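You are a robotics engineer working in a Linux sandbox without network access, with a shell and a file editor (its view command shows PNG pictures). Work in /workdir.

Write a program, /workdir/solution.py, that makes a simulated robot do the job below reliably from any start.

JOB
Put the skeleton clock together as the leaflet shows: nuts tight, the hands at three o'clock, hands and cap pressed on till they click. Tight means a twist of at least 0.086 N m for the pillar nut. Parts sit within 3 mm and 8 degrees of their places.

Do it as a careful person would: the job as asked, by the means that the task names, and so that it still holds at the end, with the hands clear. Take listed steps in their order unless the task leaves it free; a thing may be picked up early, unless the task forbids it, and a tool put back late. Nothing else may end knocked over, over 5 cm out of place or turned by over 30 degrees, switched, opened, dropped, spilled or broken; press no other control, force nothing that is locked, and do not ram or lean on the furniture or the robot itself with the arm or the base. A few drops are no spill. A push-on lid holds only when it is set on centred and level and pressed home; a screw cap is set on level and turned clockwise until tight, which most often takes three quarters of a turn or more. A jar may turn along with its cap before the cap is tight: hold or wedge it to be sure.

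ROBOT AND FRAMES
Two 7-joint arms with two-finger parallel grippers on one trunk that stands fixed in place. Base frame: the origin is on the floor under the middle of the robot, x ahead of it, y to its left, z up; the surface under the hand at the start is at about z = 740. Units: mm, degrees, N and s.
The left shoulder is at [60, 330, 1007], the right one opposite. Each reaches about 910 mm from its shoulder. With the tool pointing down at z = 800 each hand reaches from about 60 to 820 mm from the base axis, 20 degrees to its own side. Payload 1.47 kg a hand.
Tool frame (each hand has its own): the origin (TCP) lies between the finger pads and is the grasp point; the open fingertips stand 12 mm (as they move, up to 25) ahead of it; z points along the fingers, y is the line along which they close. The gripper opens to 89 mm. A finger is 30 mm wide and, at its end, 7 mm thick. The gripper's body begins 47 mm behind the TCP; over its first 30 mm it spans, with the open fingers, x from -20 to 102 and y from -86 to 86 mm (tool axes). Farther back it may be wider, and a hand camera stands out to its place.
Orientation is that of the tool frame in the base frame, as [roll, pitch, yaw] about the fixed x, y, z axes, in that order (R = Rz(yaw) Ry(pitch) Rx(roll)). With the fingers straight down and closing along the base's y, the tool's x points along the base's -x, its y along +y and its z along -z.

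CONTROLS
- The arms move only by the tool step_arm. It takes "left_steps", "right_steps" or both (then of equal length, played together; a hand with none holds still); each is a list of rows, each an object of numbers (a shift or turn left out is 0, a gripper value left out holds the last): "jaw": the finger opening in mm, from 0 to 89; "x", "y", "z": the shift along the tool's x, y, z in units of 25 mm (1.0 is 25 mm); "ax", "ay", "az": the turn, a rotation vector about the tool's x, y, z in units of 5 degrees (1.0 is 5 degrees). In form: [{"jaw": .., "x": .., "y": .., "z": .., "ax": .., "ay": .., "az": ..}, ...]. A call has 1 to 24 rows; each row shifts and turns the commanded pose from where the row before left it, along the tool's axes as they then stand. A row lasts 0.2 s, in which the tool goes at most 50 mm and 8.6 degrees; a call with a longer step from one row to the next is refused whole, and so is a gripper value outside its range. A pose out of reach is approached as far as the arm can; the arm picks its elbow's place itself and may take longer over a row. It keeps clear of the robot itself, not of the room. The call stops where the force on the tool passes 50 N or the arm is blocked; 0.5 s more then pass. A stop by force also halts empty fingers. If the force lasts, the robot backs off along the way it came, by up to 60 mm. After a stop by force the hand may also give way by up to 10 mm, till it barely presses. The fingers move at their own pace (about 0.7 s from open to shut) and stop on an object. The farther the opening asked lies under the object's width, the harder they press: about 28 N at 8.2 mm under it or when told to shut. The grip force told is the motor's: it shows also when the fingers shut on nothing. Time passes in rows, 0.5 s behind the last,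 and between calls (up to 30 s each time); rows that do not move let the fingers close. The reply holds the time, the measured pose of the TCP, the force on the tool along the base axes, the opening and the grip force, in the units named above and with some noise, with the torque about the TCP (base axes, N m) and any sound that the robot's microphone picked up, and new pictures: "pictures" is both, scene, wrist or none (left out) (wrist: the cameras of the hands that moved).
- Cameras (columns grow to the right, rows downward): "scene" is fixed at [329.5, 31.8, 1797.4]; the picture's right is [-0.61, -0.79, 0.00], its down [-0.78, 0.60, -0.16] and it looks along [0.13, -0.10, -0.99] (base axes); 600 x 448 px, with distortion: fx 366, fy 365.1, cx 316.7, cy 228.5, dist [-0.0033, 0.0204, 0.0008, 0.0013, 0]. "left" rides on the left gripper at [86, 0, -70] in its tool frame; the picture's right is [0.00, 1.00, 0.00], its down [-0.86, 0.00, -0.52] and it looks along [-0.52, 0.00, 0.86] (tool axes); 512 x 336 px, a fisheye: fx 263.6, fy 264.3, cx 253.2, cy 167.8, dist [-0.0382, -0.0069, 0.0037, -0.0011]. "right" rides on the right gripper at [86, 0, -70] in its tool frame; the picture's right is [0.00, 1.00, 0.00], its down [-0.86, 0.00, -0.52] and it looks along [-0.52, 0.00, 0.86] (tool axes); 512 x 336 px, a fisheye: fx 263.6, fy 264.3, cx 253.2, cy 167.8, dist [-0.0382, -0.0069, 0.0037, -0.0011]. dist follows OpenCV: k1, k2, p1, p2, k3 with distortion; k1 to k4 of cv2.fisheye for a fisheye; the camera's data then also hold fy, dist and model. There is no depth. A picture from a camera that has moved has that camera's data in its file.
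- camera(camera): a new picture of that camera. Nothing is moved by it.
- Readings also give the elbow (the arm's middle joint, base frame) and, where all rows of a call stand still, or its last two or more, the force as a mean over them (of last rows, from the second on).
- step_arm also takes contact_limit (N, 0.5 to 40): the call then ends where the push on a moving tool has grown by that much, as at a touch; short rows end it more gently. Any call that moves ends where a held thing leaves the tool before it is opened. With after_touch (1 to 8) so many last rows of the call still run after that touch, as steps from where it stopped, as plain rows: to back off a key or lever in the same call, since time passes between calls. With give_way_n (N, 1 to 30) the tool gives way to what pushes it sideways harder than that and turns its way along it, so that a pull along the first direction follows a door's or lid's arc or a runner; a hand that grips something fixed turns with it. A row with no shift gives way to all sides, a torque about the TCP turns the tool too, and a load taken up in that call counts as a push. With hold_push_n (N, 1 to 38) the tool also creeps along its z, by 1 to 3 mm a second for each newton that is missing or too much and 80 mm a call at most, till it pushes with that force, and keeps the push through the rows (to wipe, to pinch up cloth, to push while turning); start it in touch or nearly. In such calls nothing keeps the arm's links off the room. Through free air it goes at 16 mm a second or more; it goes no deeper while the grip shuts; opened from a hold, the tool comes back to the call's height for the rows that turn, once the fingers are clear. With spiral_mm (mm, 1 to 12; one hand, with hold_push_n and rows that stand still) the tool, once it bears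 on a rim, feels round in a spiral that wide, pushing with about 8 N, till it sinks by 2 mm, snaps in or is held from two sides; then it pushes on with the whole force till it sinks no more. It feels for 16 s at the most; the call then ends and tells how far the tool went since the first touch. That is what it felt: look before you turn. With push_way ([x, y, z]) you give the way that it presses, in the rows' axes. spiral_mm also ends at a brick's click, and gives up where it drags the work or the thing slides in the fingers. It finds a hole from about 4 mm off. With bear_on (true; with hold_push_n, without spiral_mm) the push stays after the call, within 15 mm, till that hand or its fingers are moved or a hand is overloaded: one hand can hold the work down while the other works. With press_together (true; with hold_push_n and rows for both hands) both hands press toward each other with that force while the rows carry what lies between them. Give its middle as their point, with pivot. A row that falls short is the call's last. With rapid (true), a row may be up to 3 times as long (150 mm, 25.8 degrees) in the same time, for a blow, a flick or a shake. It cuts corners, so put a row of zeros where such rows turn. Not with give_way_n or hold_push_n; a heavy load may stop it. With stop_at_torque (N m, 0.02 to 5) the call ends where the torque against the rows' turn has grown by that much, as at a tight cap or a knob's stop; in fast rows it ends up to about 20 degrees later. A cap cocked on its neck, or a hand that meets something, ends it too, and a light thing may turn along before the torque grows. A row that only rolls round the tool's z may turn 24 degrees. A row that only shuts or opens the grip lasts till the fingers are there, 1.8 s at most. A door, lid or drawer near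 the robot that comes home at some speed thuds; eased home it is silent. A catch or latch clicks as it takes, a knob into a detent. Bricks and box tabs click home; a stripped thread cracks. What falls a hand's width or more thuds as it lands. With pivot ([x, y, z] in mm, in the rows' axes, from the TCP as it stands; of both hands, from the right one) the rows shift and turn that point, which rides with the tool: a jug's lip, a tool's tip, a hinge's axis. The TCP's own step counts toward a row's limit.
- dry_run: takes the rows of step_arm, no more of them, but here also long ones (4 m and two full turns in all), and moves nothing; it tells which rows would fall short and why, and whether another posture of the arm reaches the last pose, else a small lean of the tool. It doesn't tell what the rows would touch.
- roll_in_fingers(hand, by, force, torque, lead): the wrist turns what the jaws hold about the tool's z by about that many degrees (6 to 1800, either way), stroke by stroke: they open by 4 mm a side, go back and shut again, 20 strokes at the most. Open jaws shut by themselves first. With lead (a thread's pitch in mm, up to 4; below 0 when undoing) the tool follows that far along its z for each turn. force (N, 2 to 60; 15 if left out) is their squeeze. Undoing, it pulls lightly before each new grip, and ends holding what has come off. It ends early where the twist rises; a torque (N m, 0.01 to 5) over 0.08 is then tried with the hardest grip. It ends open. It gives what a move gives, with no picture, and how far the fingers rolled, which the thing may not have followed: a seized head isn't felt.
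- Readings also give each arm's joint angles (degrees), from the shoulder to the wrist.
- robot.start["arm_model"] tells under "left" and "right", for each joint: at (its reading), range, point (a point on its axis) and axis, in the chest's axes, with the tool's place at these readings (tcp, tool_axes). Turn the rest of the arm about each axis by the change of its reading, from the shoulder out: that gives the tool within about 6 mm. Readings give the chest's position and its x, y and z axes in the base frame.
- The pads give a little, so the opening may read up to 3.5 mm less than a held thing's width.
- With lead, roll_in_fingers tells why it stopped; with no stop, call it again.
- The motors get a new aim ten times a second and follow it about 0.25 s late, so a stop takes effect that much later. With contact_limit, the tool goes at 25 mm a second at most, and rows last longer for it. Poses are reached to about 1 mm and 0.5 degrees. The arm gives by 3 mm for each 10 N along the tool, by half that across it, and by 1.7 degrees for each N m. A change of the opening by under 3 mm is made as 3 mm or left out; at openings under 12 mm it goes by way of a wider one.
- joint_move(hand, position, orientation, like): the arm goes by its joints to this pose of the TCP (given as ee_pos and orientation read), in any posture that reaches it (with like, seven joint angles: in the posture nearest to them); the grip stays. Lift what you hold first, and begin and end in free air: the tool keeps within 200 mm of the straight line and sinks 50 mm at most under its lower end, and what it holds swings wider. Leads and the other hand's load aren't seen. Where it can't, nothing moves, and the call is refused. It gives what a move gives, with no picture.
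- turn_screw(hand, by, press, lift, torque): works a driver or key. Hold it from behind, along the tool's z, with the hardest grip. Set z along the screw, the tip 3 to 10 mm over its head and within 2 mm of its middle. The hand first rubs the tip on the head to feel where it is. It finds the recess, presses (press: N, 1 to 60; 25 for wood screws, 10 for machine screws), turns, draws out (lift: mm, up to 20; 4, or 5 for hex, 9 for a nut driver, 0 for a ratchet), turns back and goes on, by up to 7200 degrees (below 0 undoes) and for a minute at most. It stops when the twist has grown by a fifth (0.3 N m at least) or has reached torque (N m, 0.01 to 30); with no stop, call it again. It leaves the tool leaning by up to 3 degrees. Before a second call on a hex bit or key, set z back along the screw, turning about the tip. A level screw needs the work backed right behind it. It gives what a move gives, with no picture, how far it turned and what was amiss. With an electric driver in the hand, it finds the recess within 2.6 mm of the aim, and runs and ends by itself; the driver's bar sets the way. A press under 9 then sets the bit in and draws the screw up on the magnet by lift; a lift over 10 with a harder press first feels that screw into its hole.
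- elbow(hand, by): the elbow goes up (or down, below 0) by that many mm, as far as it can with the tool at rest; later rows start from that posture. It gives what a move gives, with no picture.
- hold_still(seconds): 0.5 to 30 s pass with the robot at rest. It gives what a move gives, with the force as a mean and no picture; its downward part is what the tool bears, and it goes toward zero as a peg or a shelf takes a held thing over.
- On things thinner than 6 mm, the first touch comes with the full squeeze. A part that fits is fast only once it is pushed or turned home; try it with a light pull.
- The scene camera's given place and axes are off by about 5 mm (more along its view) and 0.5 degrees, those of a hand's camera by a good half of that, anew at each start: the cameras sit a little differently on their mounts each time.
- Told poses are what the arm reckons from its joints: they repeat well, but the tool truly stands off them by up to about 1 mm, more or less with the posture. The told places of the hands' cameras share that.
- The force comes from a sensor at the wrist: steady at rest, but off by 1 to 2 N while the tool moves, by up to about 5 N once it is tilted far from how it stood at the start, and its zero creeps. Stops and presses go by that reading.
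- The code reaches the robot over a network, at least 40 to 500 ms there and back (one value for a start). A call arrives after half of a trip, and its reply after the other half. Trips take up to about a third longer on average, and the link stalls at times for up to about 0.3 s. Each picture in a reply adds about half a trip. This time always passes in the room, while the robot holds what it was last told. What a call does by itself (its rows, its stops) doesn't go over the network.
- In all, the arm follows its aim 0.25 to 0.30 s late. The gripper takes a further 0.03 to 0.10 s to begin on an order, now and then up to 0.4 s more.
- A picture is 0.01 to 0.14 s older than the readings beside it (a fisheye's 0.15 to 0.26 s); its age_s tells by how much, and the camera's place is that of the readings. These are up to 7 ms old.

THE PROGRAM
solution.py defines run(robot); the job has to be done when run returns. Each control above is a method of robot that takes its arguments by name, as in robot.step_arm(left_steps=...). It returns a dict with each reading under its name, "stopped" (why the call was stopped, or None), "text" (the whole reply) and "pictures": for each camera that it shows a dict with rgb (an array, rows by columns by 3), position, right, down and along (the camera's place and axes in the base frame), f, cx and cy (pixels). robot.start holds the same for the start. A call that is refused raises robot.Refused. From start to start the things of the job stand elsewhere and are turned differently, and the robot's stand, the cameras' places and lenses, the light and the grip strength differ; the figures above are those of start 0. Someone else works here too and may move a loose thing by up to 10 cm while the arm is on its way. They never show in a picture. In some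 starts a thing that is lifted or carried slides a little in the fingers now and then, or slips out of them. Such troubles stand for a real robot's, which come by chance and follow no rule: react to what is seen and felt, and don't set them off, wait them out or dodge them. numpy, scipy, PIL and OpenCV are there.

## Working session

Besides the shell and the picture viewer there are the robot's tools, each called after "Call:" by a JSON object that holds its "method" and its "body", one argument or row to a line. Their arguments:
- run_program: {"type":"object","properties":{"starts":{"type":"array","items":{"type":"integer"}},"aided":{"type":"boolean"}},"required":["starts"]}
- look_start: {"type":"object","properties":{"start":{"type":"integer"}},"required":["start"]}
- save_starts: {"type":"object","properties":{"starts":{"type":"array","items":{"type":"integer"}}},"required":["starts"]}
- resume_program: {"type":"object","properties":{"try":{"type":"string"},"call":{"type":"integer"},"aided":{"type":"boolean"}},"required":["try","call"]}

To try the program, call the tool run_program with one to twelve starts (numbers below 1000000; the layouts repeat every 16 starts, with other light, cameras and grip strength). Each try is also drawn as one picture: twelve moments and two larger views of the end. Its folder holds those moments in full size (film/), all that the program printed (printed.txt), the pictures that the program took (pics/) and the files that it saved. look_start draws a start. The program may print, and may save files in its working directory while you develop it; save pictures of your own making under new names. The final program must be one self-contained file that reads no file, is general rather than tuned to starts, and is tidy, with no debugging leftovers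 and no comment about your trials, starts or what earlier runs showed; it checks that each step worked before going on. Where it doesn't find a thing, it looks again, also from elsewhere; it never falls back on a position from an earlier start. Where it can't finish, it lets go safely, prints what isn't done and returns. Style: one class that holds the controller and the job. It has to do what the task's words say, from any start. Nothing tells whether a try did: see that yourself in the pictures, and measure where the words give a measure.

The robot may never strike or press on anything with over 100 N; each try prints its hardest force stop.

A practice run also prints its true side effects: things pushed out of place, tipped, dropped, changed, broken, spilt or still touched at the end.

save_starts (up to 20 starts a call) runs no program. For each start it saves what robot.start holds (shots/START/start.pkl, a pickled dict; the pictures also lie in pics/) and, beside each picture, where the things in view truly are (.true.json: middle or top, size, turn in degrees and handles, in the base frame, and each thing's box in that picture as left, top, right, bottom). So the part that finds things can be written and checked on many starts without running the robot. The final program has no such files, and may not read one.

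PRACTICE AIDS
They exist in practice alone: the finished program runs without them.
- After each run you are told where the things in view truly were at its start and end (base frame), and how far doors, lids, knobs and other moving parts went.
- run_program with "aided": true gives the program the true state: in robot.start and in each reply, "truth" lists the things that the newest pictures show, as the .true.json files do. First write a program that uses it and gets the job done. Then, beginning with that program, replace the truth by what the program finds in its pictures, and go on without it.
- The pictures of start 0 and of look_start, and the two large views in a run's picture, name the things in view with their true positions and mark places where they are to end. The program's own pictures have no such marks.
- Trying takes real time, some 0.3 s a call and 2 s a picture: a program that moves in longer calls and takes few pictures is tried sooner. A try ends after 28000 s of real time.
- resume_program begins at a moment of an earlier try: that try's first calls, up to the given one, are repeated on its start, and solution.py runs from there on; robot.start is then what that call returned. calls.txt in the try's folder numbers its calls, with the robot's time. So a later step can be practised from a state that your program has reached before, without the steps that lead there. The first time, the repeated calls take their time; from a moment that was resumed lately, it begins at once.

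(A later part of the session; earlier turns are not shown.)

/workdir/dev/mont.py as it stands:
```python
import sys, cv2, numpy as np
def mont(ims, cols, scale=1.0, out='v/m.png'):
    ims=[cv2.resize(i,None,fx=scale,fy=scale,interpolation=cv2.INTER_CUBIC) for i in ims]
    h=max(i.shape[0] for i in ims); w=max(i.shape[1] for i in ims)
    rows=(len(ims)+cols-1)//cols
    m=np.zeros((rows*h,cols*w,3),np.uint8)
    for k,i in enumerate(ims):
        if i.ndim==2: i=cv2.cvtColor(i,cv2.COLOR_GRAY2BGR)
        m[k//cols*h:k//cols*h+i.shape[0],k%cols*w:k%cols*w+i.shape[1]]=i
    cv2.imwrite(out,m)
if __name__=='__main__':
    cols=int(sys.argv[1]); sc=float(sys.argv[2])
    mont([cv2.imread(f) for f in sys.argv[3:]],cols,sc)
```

```bash
cd /workdir && cat src/c_shapes.py src/d_kit.py
```

```text
# ---------------------------------------------------------------- shapes

def disc(radius, low, high, at=(0, 0), hole=0., edges='top foot side'):
    """An upright cylinder or ring; `edges` names those that show in pictures."""
    return Record(start=at, end=at, radii=(radius, radius), low=low, high=high, hole=hole, edges=edges)


def bar(start, end, radius, low, high, end_radius=None, edges='top foot'):
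    """A flat bar with upright flanks, `radius` being half its width."""
    return Record(start=start, end=end, radii=(radius, end_radius or radius), low=low, high=high, hole=0.,
                  edges=edges)


def ring_of(radius, spacing):
    """Evenly spread directions round a circle, and the arc that each stands for."""
    count = max(8, round(2 * math.pi * radius / spacing))
    angles = (np.arange(count) + .5) * 2 * math.pi / count
    return np.c_[np.cos(angles), np.sin(angles), np.zeros(count)], 2 * math.pi * radius / count


def spread(low, high, spacing):
    count = max(1, round((high - low) / spacing))
    return low + (np.arange(count) + .5) * (high - low) / count, (high - low) / count


def flanks(solid, spacing):
    """The solid's ground plan as pieces: points, outward normals, length per point, whether it is the hole."""
    start, end = np.r_[solid.start, 0.], np.r_[solid.end, 0.]
    length = np.linalg.norm(end - start)
    if length:
        along, each = spread(0, length, spacing)
        radius = np.interp(along, (0, length), solid.radii)[:, None]
        axis = unit(end - start)
        for side in (np.cross(Z, axis), np.cross(axis, Z)):
            yield start + np.outer(along, axis) + radius * side, np.tile(side, (len(along), 1)), each, False
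        return
    for radius, sign in ((solid.radii[0], 1), (solid.hole, -1)):
        if radius:
            outward, each = ring_of(radius, spacing)
            yield start + radius * outward, sign * outward, each, sign < 0


def shape_of(solids, spacing=2.5):
    """Samples a union of solids: `rims` and `sides` for finding it in pictures, `cloud` for keeping clear."""
    shape = Record(solids=solids, **{key: np.array([getattr(solid, key) for solid in solids], float)
                                     for key in ('start', 'end', 'radii', 'low', 'high', 'hole')})
    rims, sides, cloud = [], [np.zeros((0, 5))], []
    for solid in solids:
        for points, normals, each, inner in flanks(solid, spacing):
            for name, height, up in (('top', solid.high, 1), ('foot', solid.low, -1)):
                if name in solid.edges or (inner and up > 0 and solid.edges):
                    rims.append(np.c_[points + height * Z, normals, np.tile((up, each), (len(points), 1))])
        if 'side' in solid.edges and solid.high - solid.low > 4:
            heights, each = spread(solid.low, solid.high, spacing)
            sides.append([(*solid.start, height, solid.radii[0], each) for height in heights])
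        heights = np.linspace(solid.low, solid.high, 2 + int((solid.high - solid.low) / 9))
        cloud += [points + height * Z for points, *_ in flanks(solid, 5) for height in heights]
    rims = np.vstack(rims)
    beside = rims[:, :3] + .4 * rims[:, 3:6] - .3 * rims[:, 6:7] * Z
    above = rims[:, :3] + .4 * rims[:, 6:7] * Z + .1 * rims[:, 3:6]
    shape.rims = rims[~within(shape, beside) & ~within(shape, above)]
    shape.sides, shape.cloud = np.vstack(sides), np.vstack(cloud)
    shape.middle = (shape.cloud.min(0) + shape.cloud.max(0)) / 2
    shape.extent = np.linalg.norm(shape.cloud - shape.middle, axis=1).max()
    return shape


def off_axis(shape, points):
    """Per point and solid: how far the point (in plan) is from the solid's axis, and the radius there."""
    axis, offset = shape.end - shape.start, points - shape.start
    share = np.clip((offset * axis).sum(-1) / ((axis * axis).sum(-1) + 1e-9), 0, 1)
    radius = shape.radii[:, 0] + share * (shape.radii[:, 1] - shape.radii[:, 0])
    return np.linalg.norm(offset - share[..., None] * axis, axis=-1), radius


def within(shape, points, margin=0.):
    distance, radius = off_axis(shape, points[:, None, :2])
    height = points[:, 2:]
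    return ((distance < radius + margin) & (distance >= shape.hole - margin)
            & (height > shape.low - margin) & (height < shape.high + margin)).any(1)


def behind_shape(shape, points, eye, margin=-.25):
    """Which points the shape, grown by the margin, hides from the eye (all in the shape's frame)."""
    ray = eye - points + 1e-9
    times = [(height - points[:, 2:]) / ray[:, 2:] for height in (shape.low - margin, shape.high + margin)]
    enter, leave = np.maximum(np.minimum(*times), 0), np.minimum(np.maximum(*times), 1)
    origin, way = points[:, None, :2], ray[:, None, :2]
    nearest = (((shape.start + shape.end) / 2 - origin) * way).sum(-1) / (way * way).sum(-1)
    distance, radius = off_axis(shape, origin + way * np.clip(nearest, enter, leave)[..., None])
    farthest = np.maximum(*(np.linalg.norm(origin + way * time[..., None] - shape.start, axis=-1)
                            for time in (enter, leave)))
    return ((enter < leave) & (distance < radius + margin) & (farthest > shape.hole - margin)).any(1)


def outline(shape, eyes):
    """The shape's edges from each of the eyes (in its frame): points, tangents, and lengths that are 0 if hidden."""
    rims, sides, eyes = shape.rims, shape.sides, eyes[:, None]
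    sight = eyes - rims[:, :3]
    facing = ((sight * rims[:, 3:6]).sum(2) > 0) | (sight[..., 2] * rims[:, 6] > 0)
    sight = (eyes - sides[:, :3]) * (1, 1, 0)
    cosine = np.minimum(sides[:, 3:4] / (np.linalg.norm(sight, axis=2, keepdims=True) + 1e-9), 1)
    toward, across = cosine * unit(sight), np.sqrt(1 - cosine ** 2) * unit(sight)[..., [1, 0, 2]] * (-1, 1, 0)
    points = np.hstack([rims[:, :3] + 0 * eyes] + [sides[:, :3] + sides[:, 3:4] * (toward + s * across) for s in (1, -1)])
    tangents = np.vstack([np.cross(Z, rims[:, 3:6]), np.tile(Z, (2 * len(sides), 1))])
    lengths = np.hstack([rims[:, 7] * facing] + [sides[:, 4] * (cosine[..., 0] < 1)] * 2)
    hidden = behind_shape(shape, points.reshape(-1, 3), np.broadcast_to(eyes, points.shape).reshape(-1, 3))
    return points, tangents, lengths * ~hidden.reshape(lengths.shape)


# ---------------------------------------------------------------- the kit
# Clock frame: origin on the table under the centre pin, x to three o'clock, y to twelve, z up.
# A part's frame lies at the foot of its bore and is parallel to the clock's once the part is fitted.

TABLE = 740.
BOARD = 748.
PINS = {'barrel': (0, -36.4), 'copper': (31.35, 12.1), 'escape': (17.1, 37.55), 'anchor': (-13.15, 40.4)}
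PILLARS = [(0, 66.6), (56.5, -28.2), (-56.5, -28.2)]
DIAL_POSTS = [polar(72.6, angle) for angle in (15, -75, 165)]
PLATE_PIN = (-24.4, -12.3)
FLOOR, PIN_TOP, STUD_TOP, POST_TOP, CENTRE_TOP = 19.1, 59.8, 73., 88., 115.


def clock_back():
    rim = [bar(polar(94.6, angle - 22.5), polar(94.6, angle + 22.5), 5, 0, 15.9, edges='top')
           for angle in range(0, 360, 45)]
    solids = rim + [disc(88.5, 0, 15.9, edges=''), disc(82.4, 15.9, FLOOR, edges='top')]
    solids += [disc(2.1, FLOOR, PIN_TOP - 1, at, edges='side') for at in PINS.values()]
    solids += [disc(2.3, FLOOR, CENTRE_TOP - 1, edges='side')]
    for at in PILLARS:
        solids += [disc(5.5, FLOOR, 60, at, edges='top side'), disc(2.6, 60, STUD_TOP, at, edges='side')]
    for at in DIAL_POSTS:
        solids += [disc(5, FLOOR, 80, at, edges='top side'), disc(1.9, 80, POST_TOP, at, edges='side')]
    return shape_of(solids, 4)


def tube(low, high, radius=6.):
    return disc(radius, low, high, hole=2.4, edges='top side')


def wheel(radius, inner, top, height=39.):
    return shape_of([tube(0, height), disc(radius, top - 2, top, hole=inner, edges='top')])


def pointer(direction, length, spade_at, spade):
    return shape_of([disc(6.7, 0, 8.6, hole=2.3),
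                     bar((0, 0), polar(length, direction), 1.9, 0, 1.5, end_radius=.75, edges='top'),
                     disc(spade, 0, 1.5, polar(spade_at, direction), edges='top')])


def front_plate():
    solids = [disc(11.3, 0, 3.9, hole=2.3, edges='top'), disc(2.1, 3.9, 16.5, PLATE_PIN, edges='side')]
    for at in PILLARS:
        solids += [bar(np.multiply(at, .16), np.multiply(at, .84), 7.65, 0, 3.9, edges='top'),
                   disc(11, 0, 3.9, at, hole=2.4, edges='top')]
    for name, at in PINS.items():
        root = (0, at[1]) if name in ('escape', 'anchor') else np.multiply(at, .3)
        solids += [bar(root, at, 7.6, 0, 3.9, edges='top'), disc(7.6, 0, 3.9, at, edges='top')]
    return shape_of(solids, 3)


CLOCK = clock_back()
SHAPES = {
    'spring barrel': shape_of([tube(13, 39), disc(21.3, 3, 13, edges='top side'), disc(26.6, 0, 3, edges='top')]),
    'great wheel': wheel(24, 20.6, 17.9),
    'copper wheel': wheel(20.1, 16.5, 23),
    'escape wheel': wheel(15.6, 11.9, 28.2),
    'blued anchor': shape_of([disc(6, 0, 39, hole=2.4), disc(7.5, 26.2, 28.4, hole=5.9, edges='top')]
                             + [bar((3, 3.7 * s), (11.4, 14 * s), 2.3, 26.2, 28.4, edges='top') for s in (1, -1)]),
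    'front plate': front_plate(),
    'pillar nut': shape_of([disc(10, 0, 11, hole=2.4)]),
    'small wheel': shape_of([tube(1.5, 13.5), disc(15.7, 0, 1.5, edges='top')]),
    'hour wheel': wheel(19.1, 15.3, 5.9, 24.8),
    'enamel dial': shape_of([disc(85.5, 0, 8.2, hole=54.6, edges='top')]
                            + [disc(1.9, 8, 8.7, at, edges='top') for at in DIAL_POSTS], 5),
    'hour hand': pointer(0, 48, 34.2, 5.2),
    'minute hand': pointer(90, 74.5, 52, 3.9),
    'centre cap': shape_of([disc(6.5, 0, 7.2, edges='foot side'), disc(5.7, 7.2, 11.6, edges='top')], 2),
}
```

```bash
cd /workdir && cat src/e_vision.py dev/lib.py
```

```text
# ---------------------------------------------------------------- pictures

LOOSE = np.r_[30, 30, 30, .5, .5, .5]          # spreads of a pose, mm and radians
STANDING = np.r_[30, 30, .2, .002, .002, .5]
ARM_NOISE = np.r_[.2, .2, .2, .001, .001, .001]
MOUNT_NOISE = np.r_[3, 3, 3, .01, .01, .01]


def middle_of(thing):
    return carry(thing.pose, thing.shape.middle)


def view_from(picture, tool, jaw, mount):
    """A picture with its lens and pose; `mount` corrects the camera's told place."""
    axes = np.c_[picture['right'], picture['down'], picture['along']]
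    told = frame(picture['position'], Rotation.from_matrix(axes).as_matrix())
    return Record(image=cv2.GaussianBlur(picture['rgb'].astype(np.float32), (0, 0), .6), told=told,
                  pose=told @ mount, tool=tool, jaw=jaw, lens=picture['dist'],
                  focus=np.array([picture['f'], picture['fy']]), centre=np.array([picture['cx'], picture['cy']]))


def project(view, points):
    local = (points - view.pose[:3, 3]) @ view.pose[:3, :3]
    radius = np.hypot(local[..., 0], local[..., 1]) + 1e-9
    angle = np.minimum(np.arctan2(radius, local[..., 2]), 1.4)
    bent = angle * np.polyval(np.r_[view.lens[::-1], 1], angle ** 2)
    return view.centre + view.focus * local[..., :2] * (bent / radius)[..., None]


def in_sight(view, points, others=(), margin=.1):
    """Which points lie in the picture, hidden neither by the camera's own hand nor by the other things."""
    pixels, size, eye = project(view, points), np.array(view.image.shape[1::-1]), view.pose[:3, 3]
    seen = ((pixels > 4) & (pixels < size - 5)).all(1) & (np.linalg.norm(pixels - view.centre, axis=1) < 250)
    into, boxes = inverse(view.tool), hand_boxes(view.jaw)[:9] + np.array([[-1, 0, -1], [1, 0, .5]])
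    seen[seen] = ~behind_boxes(boxes, carry(into, points[seen]), carry(into, eye))
    rays = unit(points - eye)
    for other in others:
        aside = np.linalg.norm(np.cross(rays, middle_of(other) - eye), axis=1)
        near, into = seen & (aside < other.shape.extent + margin), inverse(other.pose)
        if near.any():
            seen[near] = ~behind_shape(other.shape, carry(into, points[near]), carry(into, eye), margin)
    return seen


def expected_edges(view, shape, pose, others=()):
    """The shape's edges that the view should show: points, pixels, normals in the picture, lengths in pixels."""
    eye = view.pose[:3, 3]
    (points,), tangents, (lengths,) = outline(shape, carry(inverse(pose), [eye]))
    points, tangents = carry(pose, points), tangents @ pose[:3, :3].T
    seen = lengths > 0
    seen[seen] = in_sight(view, points[seen], others)
    points, tangents, lengths = points[seen], tangents[seen], lengths[seen]
    pixels = project(view, points)
    along = (project(view, points + .1 * tangents) - pixels) * 10
    return points, pixels, unit(along)[:, ::-1] * (-1, 1), lengths * np.linalg.norm(along, axis=1)


def nearest_edges(view, pixels, normals, span):
    """Per sample: the offset along its normal to the likeliest edge within a few spans, and a trust from 0 to 1."""
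    steps = np.arange(-int(5 * span + 2), int(5 * span + 2) + 1) / 2
    lines = pixels[:, None] + normals[:, None] * steps[:, None]
    aside = normals[:, None, ::-1] * (-1.2, 1.2)
    strips = [cv2.remap(view.image, (lines + k * aside).astype(np.float32), None, cv2.INTER_LINEAR) for k in (-1, 0, 1)]
    profile = sum(strips) / 3
    scale = np.linalg.norm(profile[:, 1:-1], axis=2) * .3 + 30
    slope = np.linalg.norm(profile[:, 2:] - profile[:, :-2], axis=2) / scale
    cross = np.linalg.norm(strips[2] - strips[0], axis=2)[:, 1:-1] / scale / 2.4
    before, here, after, steps = slope[:, :-2], slope[:, 1:-1], slope[:, 2:], steps[2:-2]
    merit = (here >= before) * (here > after) * np.minimum(here, .6) * np.exp(-(steps / span) ** 2 / 2)
    best = np.arange(len(pixels)), merit.argmax(1)
    bend = np.minimum(before[best] - 2 * here[best] + after[best], -1e-6)
    offset = steps[best[1]] + np.clip((before[best] - after[best]) / bend / 4, -.25, .25)
    strength = np.maximum(here[best] - .7 * cross[:, 1:-1][best], 0) * (merit[best] > 0)
    return offset, strength ** 2 / (strength ** 2 + .1 ** 2) / (1 + (offset / span / 1.3) ** 2) ** 2


def edge_equations(view, shape, pose, span, others):
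    """Normal equations for a nudge of the pose toward one view's edges, and the edge length found and expected."""
    points, pixels, normals, lengths = expected_edges(view, shape, pose, others)
    if len(points) < 4:
        return np.zeros((6, 6)), np.zeros(6), 0., 0.
    offset, trust = nearest_edges(view, pixels, normals, span)
    moves = np.stack([((project(view, points + .1 * axis) - pixels) * normals).sum(1) * 10 for axis in (X, Y, Z)], 1)
    moves = np.c_[moves, np.cross(points - pose[:3, 3], moves)]
    weight = trust * np.minimum(lengths / 5, 1) / (.3 + .3 * span) ** 2
    matrix, vector = moves.T @ (moves * weight[:, None]), moves.T @ (offset * weight)
    slack = np.eye(6) + matrix * ARM_NOISE ** 2
    return np.linalg.solve(slack, matrix), np.linalg.solve(slack, vector), trust @ lengths, lengths.sum()


def twist_between(start, pose):
    return np.r_[pose[:3, 3] - start[:3, 3], rotvec(pose[:3, :3] @ start[:3, :3].T)]


def fit(shape, guess, views, spread, others=(), spans=(3, 2, 1.4, 1, 1), axes=np.eye(3), start=None):
    """Refines a pose on the views' edges. `spread` tells how far off the guess may be, along the given axes.

    The result holds the pose, the edge length expected in pixels and the share of it that was found."""
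    axes = np.kron(np.eye(2), axes)
    prior, pose = axes @ np.diag(1 / spread ** 2) @ axes.T, guess if start is None else start
    for span in spans:
        matrix, vector, found, length = (sum(terms) for terms in zip(
            *(edge_equations(view, shape, pose, span, others) for view in views)))
        pose = nudged(pose, np.linalg.solve(matrix + prior, vector - prior @ twist_between(guess, pose)))
    return Record(pose=pose, length=length, share=found / (length + 1e-9),
                  doubt=np.sqrt(np.diag(np.linalg.inv(matrix + prior))))


def calibrate(shape, guess, views):
    """Fits a standing shape together with the camera's mount; gives both and sets the views' poses."""
    pose, mount = guess, np.eye(4)
    prior = np.diag(1 / np.r_[STANDING, MOUNT_NOISE] ** 2)
    for span in (6, 4, 3, 2, 2, 1.4, 1.4, 1, 1, 1):
        matrix, vector = prior.copy(), -prior @ np.r_[twist_between(guess, pose), twist_between(np.eye(4), mount)]
        for view in views:
            view.pose = view.told @ mount
            lever = np.cross(pose[:3, 3] - view.pose[:3, 3], np.eye(3))
            ride = np.block([[np.eye(3), lever], [np.zeros((3, 3)), np.eye(3)]]) @ np.kron(np.eye(2), view.told[:3, :3])
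            both = np.c_[np.eye(6), -ride]
            own_matrix, own_vector, *_ = edge_equations(view, shape, pose, span, ())
            matrix, vector = matrix + both.T @ own_matrix @ both, vector + both.T @ own_vector
        change = np.linalg.solve(matrix, vector)
        pose, mount = nudged(pose, change[:6]), nudged(mount, change[6:])
    for view in views:
        view.pose = view.told @ mount
    return pose, mount
import glob,pickle,sys,time,json
sys.path.insert(0,'/workdir/dev')
for f in sorted(glob.glob('/workdir/src/[a-f]_*.py')): exec(compile(open(f).read(),f,'exec'))
from mont import mont
np.set_printoptions(precision=2,suppress=True,linewidth=170)
def oldviews(path,tag=None,hand=None):
    out=[]
    for p in pickle.load(open(path,'rb')):
        if p['hand']=='scene' or (tag and p['tag']!=tag) or (hand and p['hand']!=hand): continue
        v=view_from(p,frame(p['tcp'],p['R']),p['jaw'],np.eye(4)); v.p=p; v.hand=p['hand']; out.append(v)
    return out
def overlay(v,items,sc=3,pad=8,others=(),crop=True):
    im=cv2.resize(v.image.astype(np.uint8)[...,::-1],None,fx=sc,fy=sc,interpolation=cv2.INTER_CUBIC);U=[]
    for shape,pose in items:
        P,u,n,L=expected_edges(v,shape,pose,others)
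        if not len(u): continue
        off,w=nearest_edges(v,u,n,1);U.append(u)
        for a,ww in zip((u+.5)*sc-.5,w): cv2.circle(im,tuple(a.round().astype(int)),1 if sc>2 else 0,(0,255,0) if ww>.3 else (0,0,255),-1)
    if crop and U:
        u=np.vstack(U);lo=np.maximum((u.min(0)-pad)*sc,0).astype(int);hi=((u.max(0)+pad)*sc).astype(int);im=im[lo[1]:hi[1],lo[0]:hi[0]]
    return im[::-1,::-1].copy()
def fitto(im,w,h):
    s=min(w/im.shape[1],h/im.shape[0]);return cv2.resize(im,None,fx=s,fy=s,interpolation=cv2.INTER_AREA if s<1 else cv2.INTER_CUBIC)
def true_pose(t):
    sh=CLOCK if t['name']=='clock back' else SHAPES[t['name']]
    R=turn(Z,t['yaw']);p=np.array(t['centre'])-R[:3,:3]@sh.middle
    if not t['tilt']: p[2]=t['foot_top_z'][0]
    return frame(p,R[:3,:3])
STARTS=[0,1,4,5,6,7,8,9,10,12,13,15]
def load(s):
    A=oldviews(f'/workdir/runs/010_start{s}/shots.pkl');T={}
    for h in SIDE:
        V=[v for v in A if v.hand==h and v.p['tag']=='clock'];t=[t for v in V for t in v.p['truth'] if t['name']=='clock back'][0]
        pose,m=calibrate(CLOCK,true_pose(t),V)
        for v in A:
            if v.hand==h: v.pose=v.told@m
    for v in A:
        v.tag=v.p['tag']
        for t in v.p['truth']: T[(t['name'],)+tuple(np.round(np.array(t['centre'])/1))]=t
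    L=[]
    for t in T.values():
        if not any(u['name']==t['name'] and np.linalg.norm(np.subtract(u['centre'],t['centre']))<5 for u in L): L.append(t)
    return A,L
def cached(s):
    import os
    f=f'/tmp/c{s}.pkl'
    if not os.path.exists(f):
        A,L=load(s)
        for v in A: v.image=None
        pickle.dump((A,L),open(f,'wb'))
    A,L=pickle.load(open(f,'rb'))
    for v in A: v.image=cv2.GaussianBlur(v.p['rgb'].astype(np.float32),(0,0),.6)
    return A,L
def crop(v,c,half,n=150):
    c=np.array(c,float);d=unit(c-v.pose[:3,3]);u=unit(np.cross(d,X));w=np.cross(d,u);a=np.linspace(-half,half,n)
    return cv2.remap(v.p['rgb'][...,::-1],project(v,c+a[None,:,None]*u+a[:,None,None]*w).astype(np.float32),None,cv2.INTER_CUBIC)
```

```bash
cd /workdir && cat dev/x1.py dev/x3.py
```

```text
import builtins,pickle
np.set_printoptions(precision=2,suppress=True,linewidth=200)
LOG=open('log.txt','w')
def log(*a): builtins.print(*a,file=LOG,flush=True)
HOME={h:downward((310,330*s,1000),0) for h,s in SIDE.items()}
STEPS=[('spring barrel',(*PINS['barrel'],FLOOR),PIN_TOP),('great wheel',(0,0,FLOOR),CENTRE_TOP),('copper wheel',(*PINS['copper'],FLOOR),PIN_TOP),
 ('escape wheel',(*PINS['escape'],FLOOR),PIN_TOP),('blued anchor',(*PINS['anchor'],FLOOR),PIN_TOP),('front plate',(0,0,60),CENTRE_TOP)]+[('pillar nut',(*p,64),STUD_TOP) for p in PILLARS]+[
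 ('small wheel',(*PLATE_PIN,64),77),('hour wheel',(0,0,64),CENTRE_TOP),('enamel dial',(0,0,80),POST_TOP),('hour hand',(0,0,89),CENTRE_TOP),('minute hand',(0,0,98),CENTRE_TOP),('centre cap',(0,0,107),CENTRE_TOP)]
GR={'spring barrel':(12,28),'great wheel':(12,29),'copper wheel':(12,29.5),'escape wheel':(12,30.3),'blued anchor':(12,30.3),'pillar nut':(20,1.7),'small wheel':(12,5),'hour wheel':(12,15),'hour hand':(13.4,2.6),'minute hand':(13.4,2.6),'centre cap':(13,1.5)}
KEYED=('blued anchor','front plate','enamel dial','hour hand','minute hand')
def true_pose(t):
    sh=CLOCK if t['name']=='clock back' else SHAPES[t['name']]
    R=turn(Z,t['yaw']);p=np.array(t['centre'])-R[:3,:3]@sh.middle
    if not t['tilt']: p[2]=t['foot_top_z'][0]
    return frame(p,R[:3,:3])
def ps(T): return f"{T[:3,3].round(2)} yaw {heading(T[:,0]):.1f} tilt {tilt_of(T):.1f}"
class E:
    def __init__(s,robot):
        s.robot,s.state=robot,robot.start; s.aim={h:s.tool(h) for h in SIDE}; s.mount={h:np.eye(4) for h in SIDE}; s.shots=[]; s.tag='';s.truth={}
    def tool(s,h): return frame(s.state[h+'_ee_pos'],Rotation.from_euler('xyz',s.state[h+'_orientation'],degrees=True).as_matrix())
    def jaw(s,h): return s.state[h+'_grip_width']
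    def call(s,h,rows,**kw):
        s.state=s.robot.step_arm(**{h+'_steps':rows},**kw)
        extra=[l for l in s.state['text'].split('\n') if not l.startswith(('left','right','chest','clock:','stopped','picture'))]
        if s.state['stopped'] or extra: log('   ..',(s.state['stopped'] or '')[:90],extra[:3])
        return s.state['stopped']
    def play(s,h,poses,jaw=None,still=0,**kw):
        rows=rows_through(s.aim[h],poses)+[{} for _ in range(still)]
        if jaw is not None: rows[0]['jaw']=float(jaw)
        for i in range(0,len(rows),24):
            k=dict(kw)
            if i+24<len(rows): k.pop('pictures',None)
            if s.call(h,rows[i:i+24],**k): s.aim[h]=s.tool(h); return s.state['stopped']
        if poses: s.aim[h]=nudged(poses[-1],.2*twist_between(poses[-1],s.tool(h))*(not 'contact_limit' in kw))
    def move(s,h,goal,step=45,**kw): return s.play(h,between(h,s.aim[h],goal,step),**kw)
    def travel(s,h,goal,top=935,**kw):
        a=s.aim[h];up=lambda T:drawn_in(h,shift(z=max(0,top-T[2,3]))@T)
        P=between(h,a,up(a))+between(h,up(a),up(goal))+between(h,up(goal),goal,30)
        return s.play(h,P,**kw)
    def home(s,h):
        T=HOME[h];s.state=s.robot.joint_move(hand=h,position=T[:3,3].tolist(),orientation=Rotation.from_matrix(T[:3,:3]).as_euler('xyz',degrees=True).tolist(),like=HOME_JOINTS);s.aim[h]=T
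    def look(s,h):
        if h not in (s.state.get('pictures') or {}): s.play(h,[],still=1,pictures='wrist')
        p=dict(s.state['pictures'][h]);T=s.tool(h);p.update(tcp=T[:3,3],R=T[:3,:3],jaw=s.jaw(h),hand=h,tag=s.tag,truth=s.state.get('truth'),mount=s.mount[h]);s.shots.append(p)
        for t in p['truth'] or []: s.truth[t['name']]=t
        return view_from(p,T,s.jaw(h),s.mount[h])
    def F(s,h): return np.array(s.state.get(h+'_mean force') or s.state[h+'_wrist_force']),np.array(s.state[h+'_moment'])
    def viewpose(s,h,c,d,roll,slant):
        yaw=heading(c-SHOULDER[h])+roll;T=downward((0,0,0),yaw)@turn(Y,CAMERA_PITCH-slant)
        along=T[:3,:3]@[-math.sin(math.radians(CAMERA_PITCH)),0,math.cos(math.radians(CAMERA_PITCH))]
        return frame(c-along*d-T[:3,:3]@CAMERA_AT,T[:3,:3])
    def calib(s,h):
        V=[];s.tag='clock'
        for roll,sl in((0,0),(70,28),(130,45),(-70,28),(-130,45),(0,30)):
            T=s.viewpose(h,s.clock.pose[:3,3]+57*Z,235,roll,sl)
            if reachable(h,T): s.move(h,T,still=2,pictures='wrist');V.append(s.look(h))
        s.clock.pose,s.mount[h]=calibrate(CLOCK,s.clock.pose,V);log('calib',h,len(V),ps(s.clock.pose),s.mount[h][:3,3],np.degrees(rotvec(s.mount[h][:3,:3])))
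    def things(s,skip): return [t for t in [s.clock]+s.parts if t is not skip]
    def clear(s,T,jaw,skip):
        P=np.vstack([carry(inverse(T)@t.pose,t.shape.cloud) for t in s.things(skip)]);P=P[np.linalg.norm(P,axis=1)<170]
        return box_distance(hand_boxes(jaw),P)
    def seat(s,at): return s.clock.pose@shift(*at)
    def grips(s,name):
        if name=='front plate':
            for a in PILLARS[1:]:
                for f in(0,180): yield downward((*np.multiply(a,.55),PAD_END-.5),heading(a)+f),15.3
        elif name=='enamel dial':
            for a in range(0,360,30):
                for f in(90,-90): yield downward((*polar(69,a),PAD_END+.5),a+f),33
        else:
            for a in range(0,360,15): yield downward((0,0,GR[name][1]+PAD_END),a),GR[name][0]
    def plan(s,part,at):
        best=None
        for h in SIDE:
            pl=[]
            for g,w in s.grips(part.name):
                T=s.seat(at)@g;pl.append((min(s.clear(T,w+7,part),6)-abs(roll_of(h,T))/60+min(spare_reach(h,T),40)/10 if reachable(h,shift(z=65)@T) else -99,T))
            for i,(g,w) in enumerate(s.grips(part.name)):
                T=part.pose@g
                if not reachable(h,shift(z=40)@T): continue
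                c,P=pl[i] if part.name in KEYED else max(pl,key=lambda a:a[0])
                c+=min(s.clear(T,w+14,part),6)-abs(roll_of(h,T))/60
                if best is None or c>best[0]: best=(c,h,g,w,P)
        return best
    def use(s,h):
        o='left' if h=='right' else 'right'
        if gap(s.aim[o],HOME[o])[0]>5: s.travel(o,HOME[o]);s.home(o)
    def pick(s,part,at):
        c,h,g,w,P=s.plan(part,at);s.use(h);s.tag='pre '+part.name;log('==',part.name,h,'merit',round(c,1),'t',s.state['clock'])
        sp=STANDING*[1,1,4,1,1,1]
        s.travel(h,shift(z=45)@part.pose@g,jaw=w+25,still=2,pictures='wrist');v=s.look(h)
        ts=[t for t in s.state['truth'] if t['name']==part.name]
        if ts:
            t=min(ts,key=lambda t:np.linalg.norm(t['centre']-part.pose[:3,3]))
            if np.linalg.norm(true_pose(t)[:2,3]-part.pose[:2,3])>5: log('MOVED',t);part.pose=true_pose(t);return s.pick(part,at)
        r=fit(part.shape,part.pose,[v],STANDING,s.things(part));log(' seen',ps(r.pose),'guess',ps(part.pose),round(r.share,2))
        part.pose=r.pose if part.name in KEYED else frame(r.pose[:3,3],part.pose[:3,:3])
        T=part.pose@g;s.move(h,shift(z=18)@T,jaw=w+14);s.move(h,T,step=3,contact_limit=4)
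        s.play(h,[],jaw=0,still=1);held=inverse(s.tool(h))@part.pose;log(' grip',s.jaw(h),s.state[h+'_gripper_force'],'err',twist_between(T,s.tool(h))[:3],*s.F(h))
        s.tag='held '+part.name;s.move(h,shift(z=30)@T,step=10,still=2,pictures='wrist');v=s.look(h);log(' lifted',s.jaw(h),*s.F(h))
        held=s.inhand(h,part,held,v)
        return h,held,P,w
    def inhand(s,h,part,held,v):
        r=fit(part.shape,v.tool@held,[v],np.r_[.7,.7,.3,.01,.03,.02],axes=v.tool[:3,:3]);f=fit(part.shape,r.pose,[v],np.r_[5,5,5,.1,.1,.1]);n=inverse(v.tool)@r.pose
        d=twist_between(held,n);e=twist_between(held,inverse(v.tool)@f.pose);log(' inhand',d[:3],np.degrees(d[3:]),round(r.share,2),'free',e[:3],np.degrees(e[3:]),round(f.share,2));return n
    def hover(s,h,part,held,P,at,tip):
        lift=tip-at[2];s.tag='hover '+part.name
        s.travel(h,shift(z=lift+8)@P,top=max(935,P[2,3]+lift+8,TABLE+135+held[2,3]),still=2,pictures='wrist');v=s.look(h)
        held=s.inhand(h,part,held,v);part.pose=v.tool@held
        r=fit(CLOCK,s.clock.pose,[v],STANDING,[p for p in s.parts]);log(' clock',ps(r.pose),round(r.share,2),round(r.length),r.doubt[:3])
        old=s.clock.pose;s.clock.pose=r.pose
        for p in s.parts:
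            if p.done: p.pose=r.pose@inverse(old)@p.pose
        S=s.seat(at)
        if part.name not in KEYED: S=S@turn(Z,heading((inverse(S)@part.pose)[:,0]))
        return S,S@inverse(held),held
    def down(s,h,T,a,b,step,lim=4):
        st=s.move(h,shift(z=b)@T,step=step,contact_limit=lim);e=twist_between(T,s.tool(h));log('  down to',b,'at',e[:3],np.degrees(e[3:]),*s.F(h),'STOP' if st else '');return e[2]
    def insert(s,h,T,lift):
        s.move(h,shift(z=lift+3)@T);z=s.down(h,T,lift+3,lift-5,1.2)
        for i in range(5):
            z0=z;z=s.down(h,T,z,-3,2.5 if z>10 else 1.2)
            if z<1 or z0-z<.3: break
        return z
    def leave(s,h,part,S,w):
        s.play(h,[],jaw=w+8,still=1);s.tag='after '+part.name;part.pose=S;part.done=True
        s.move(h,shift(z=40)@s.aim[h],step=10);s.move(h,shift(z=max(0,TABLE+150-s.aim[h][2,3]))@s.aim[h],jaw=70,still=2,pictures='wrist');v=s.look(h)
        r=fit(part.shape,S,[v],np.r_[.5,.5,5,.01,.01,.2],s.things(part));log(' after',ps(inverse(s.clock.pose)@r.pose),round(r.share,2),[(t['centre'],t['yaw'],t['tilt'],t['foot_top_z']) for t in s.state['truth'] if t['name']==part.name])
    def begin(s):
        T=list(s.robot.start['truth']);s.clock=Record(shape=CLOCK,pose=true_pose([t for t in T if t['name']=='clock back'][0]),name='clock')
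        s.parts=[Record(name=t['name'],shape=SHAPES[t['name']],pose=true_pose(t),done=False) for t in T if t['name'] in SHAPES];log([p.name for p in s.parts])
        for h in SIDE: s.home(h)
        for t in s.robot.camera(camera='scene')['truth']:
            if t['name'] in SHAPES and not any(p.name==t['name'] and np.linalg.norm(p.pose[:3,3]-true_pose(t)[:3,3])<15 for p in s.parts): s.parts.append(Record(name=t['name'],shape=SHAPES[t['name']],pose=true_pose(t),done=False))
        for h in SIDE: s.use(h);s.calib(h)
    def job(s,steps):
        for name,at,tip in steps:
            c=[p for p in s.parts if p.name==name and not p.done]
            if not c and name in s.truth: c=[Record(name=name,shape=SHAPES[name],pose=true_pose(s.truth[name]),done=False)];s.parts+=c
            c=[p for p in c if (s.plan(p,at) or [-99])[0]>-50]
            if not c: log('SKIP',name);continue
            part=c[0];h,held,P,w=s.pick(part,at);S,T,held=s.hover(h,part,held,P,at,tip);z=s.insert(h,T,tip-at[2])
            if name=='pillar nut':
                for i in range(3):
                    s.state=s.robot.roll_in_fingers(hand=h,by=1500,torque=.15,lead=1.);s.aim[h]=s.tool(h);log('  roll',twist_between(T,s.tool(h))[:3],s.jaw(h),s.state['clock'],s.state['text'].split('\n')[-3:])
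                    if s.state['stopped']: break
            if name in('hour hand','minute hand','centre cap'):
                for f in(10,20,30):
                    s.play(h,[],still=6,hold_push_n=f);s.aim[h]=s.tool(h);log('  press',f,twist_between(T,s.tool(h))[:3],*s.F(h))
            s.leave(h,part,S,w)
def run(robot):
    e=E(robot)
    try: e.begin();e.job(STEPS)
    finally: pickle.dump(e.shots,open('shots.pkl','wb'))
def looking(h,c,dist,side):
    out=c-SHOULDER[h];lean=np.clip((np.hypot(*out[:2])-300)/8,0,31)
    T=downward((0,0,0),heading(out))@turn(Y,lean);R=T[:3,:3]
    along=R@[-math.sin(math.radians(CAMERA_PITCH)),0,math.cos(math.radians(CAMERA_PITCH))]
    return drawn_in(h,frame(c-along*dist-R@CAMERA_AT+side*R[:,1]-(35*unit(out*(1,1,0)) if side else -25*unit(out*(1,1,0))),R))
def run(robot):
    s=E(robot)
    try:
        for h in SIDE: s.home(h)
        T=robot.camera(camera='scene')['truth']+list(robot.start['truth'])
        s.clock=Record(shape=CLOCK,pose=true_pose([t for t in T if t['name']=='clock back'][0]),name='clock');s.parts=[]
        for h,ys in(('right',(-350,-190,-30)),('left',(290,130))):
            s.use(h);s.tag='survey'
            for k,y in enumerate(ys):
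                for cx,tl in((470,0),(550,20),(670,31),(790,31))[::1-2*(k%2)]:
                    R=(downward((0,0,0),0)@turn(Y,tl))[:3,:3]
                    s.move(h,drawn_in(h,frame(np.array([cx,y,1000.])-R@CAMERA_AT,R)),still=1,pictures='wrist');s.look(h);T+=s.state['truth']
            s.calib(h);done=[]
            for t in T:
                c=np.array(t['centre'])
                if (t['tilt'] or t['name']=='minute hand') and t['name'] in SHAPES and (c[1]>0)==(h=='left') and not any(np.linalg.norm(c-d)<10 for d in done):
                    done.append(c);s.tag='close '+t['name']
                    for side in(-70,0,70):
                        for d in range(170,300,10):
                            P=looking(h,c,d,side)
                            if s.clear(P,89,None)>20 and s.clear(P@shift(y=-side/2),89,None)>20: break
                        (s.travel if side<0 else s.move)(h,P,still=1,pictures='wrist',**({'top':900} if side<0 else {}));s.look(h)
            s.travel(h,HOME[h],top=900)
    finally: pickle.dump(s.shots,open('shots.pkl','wb'))
```

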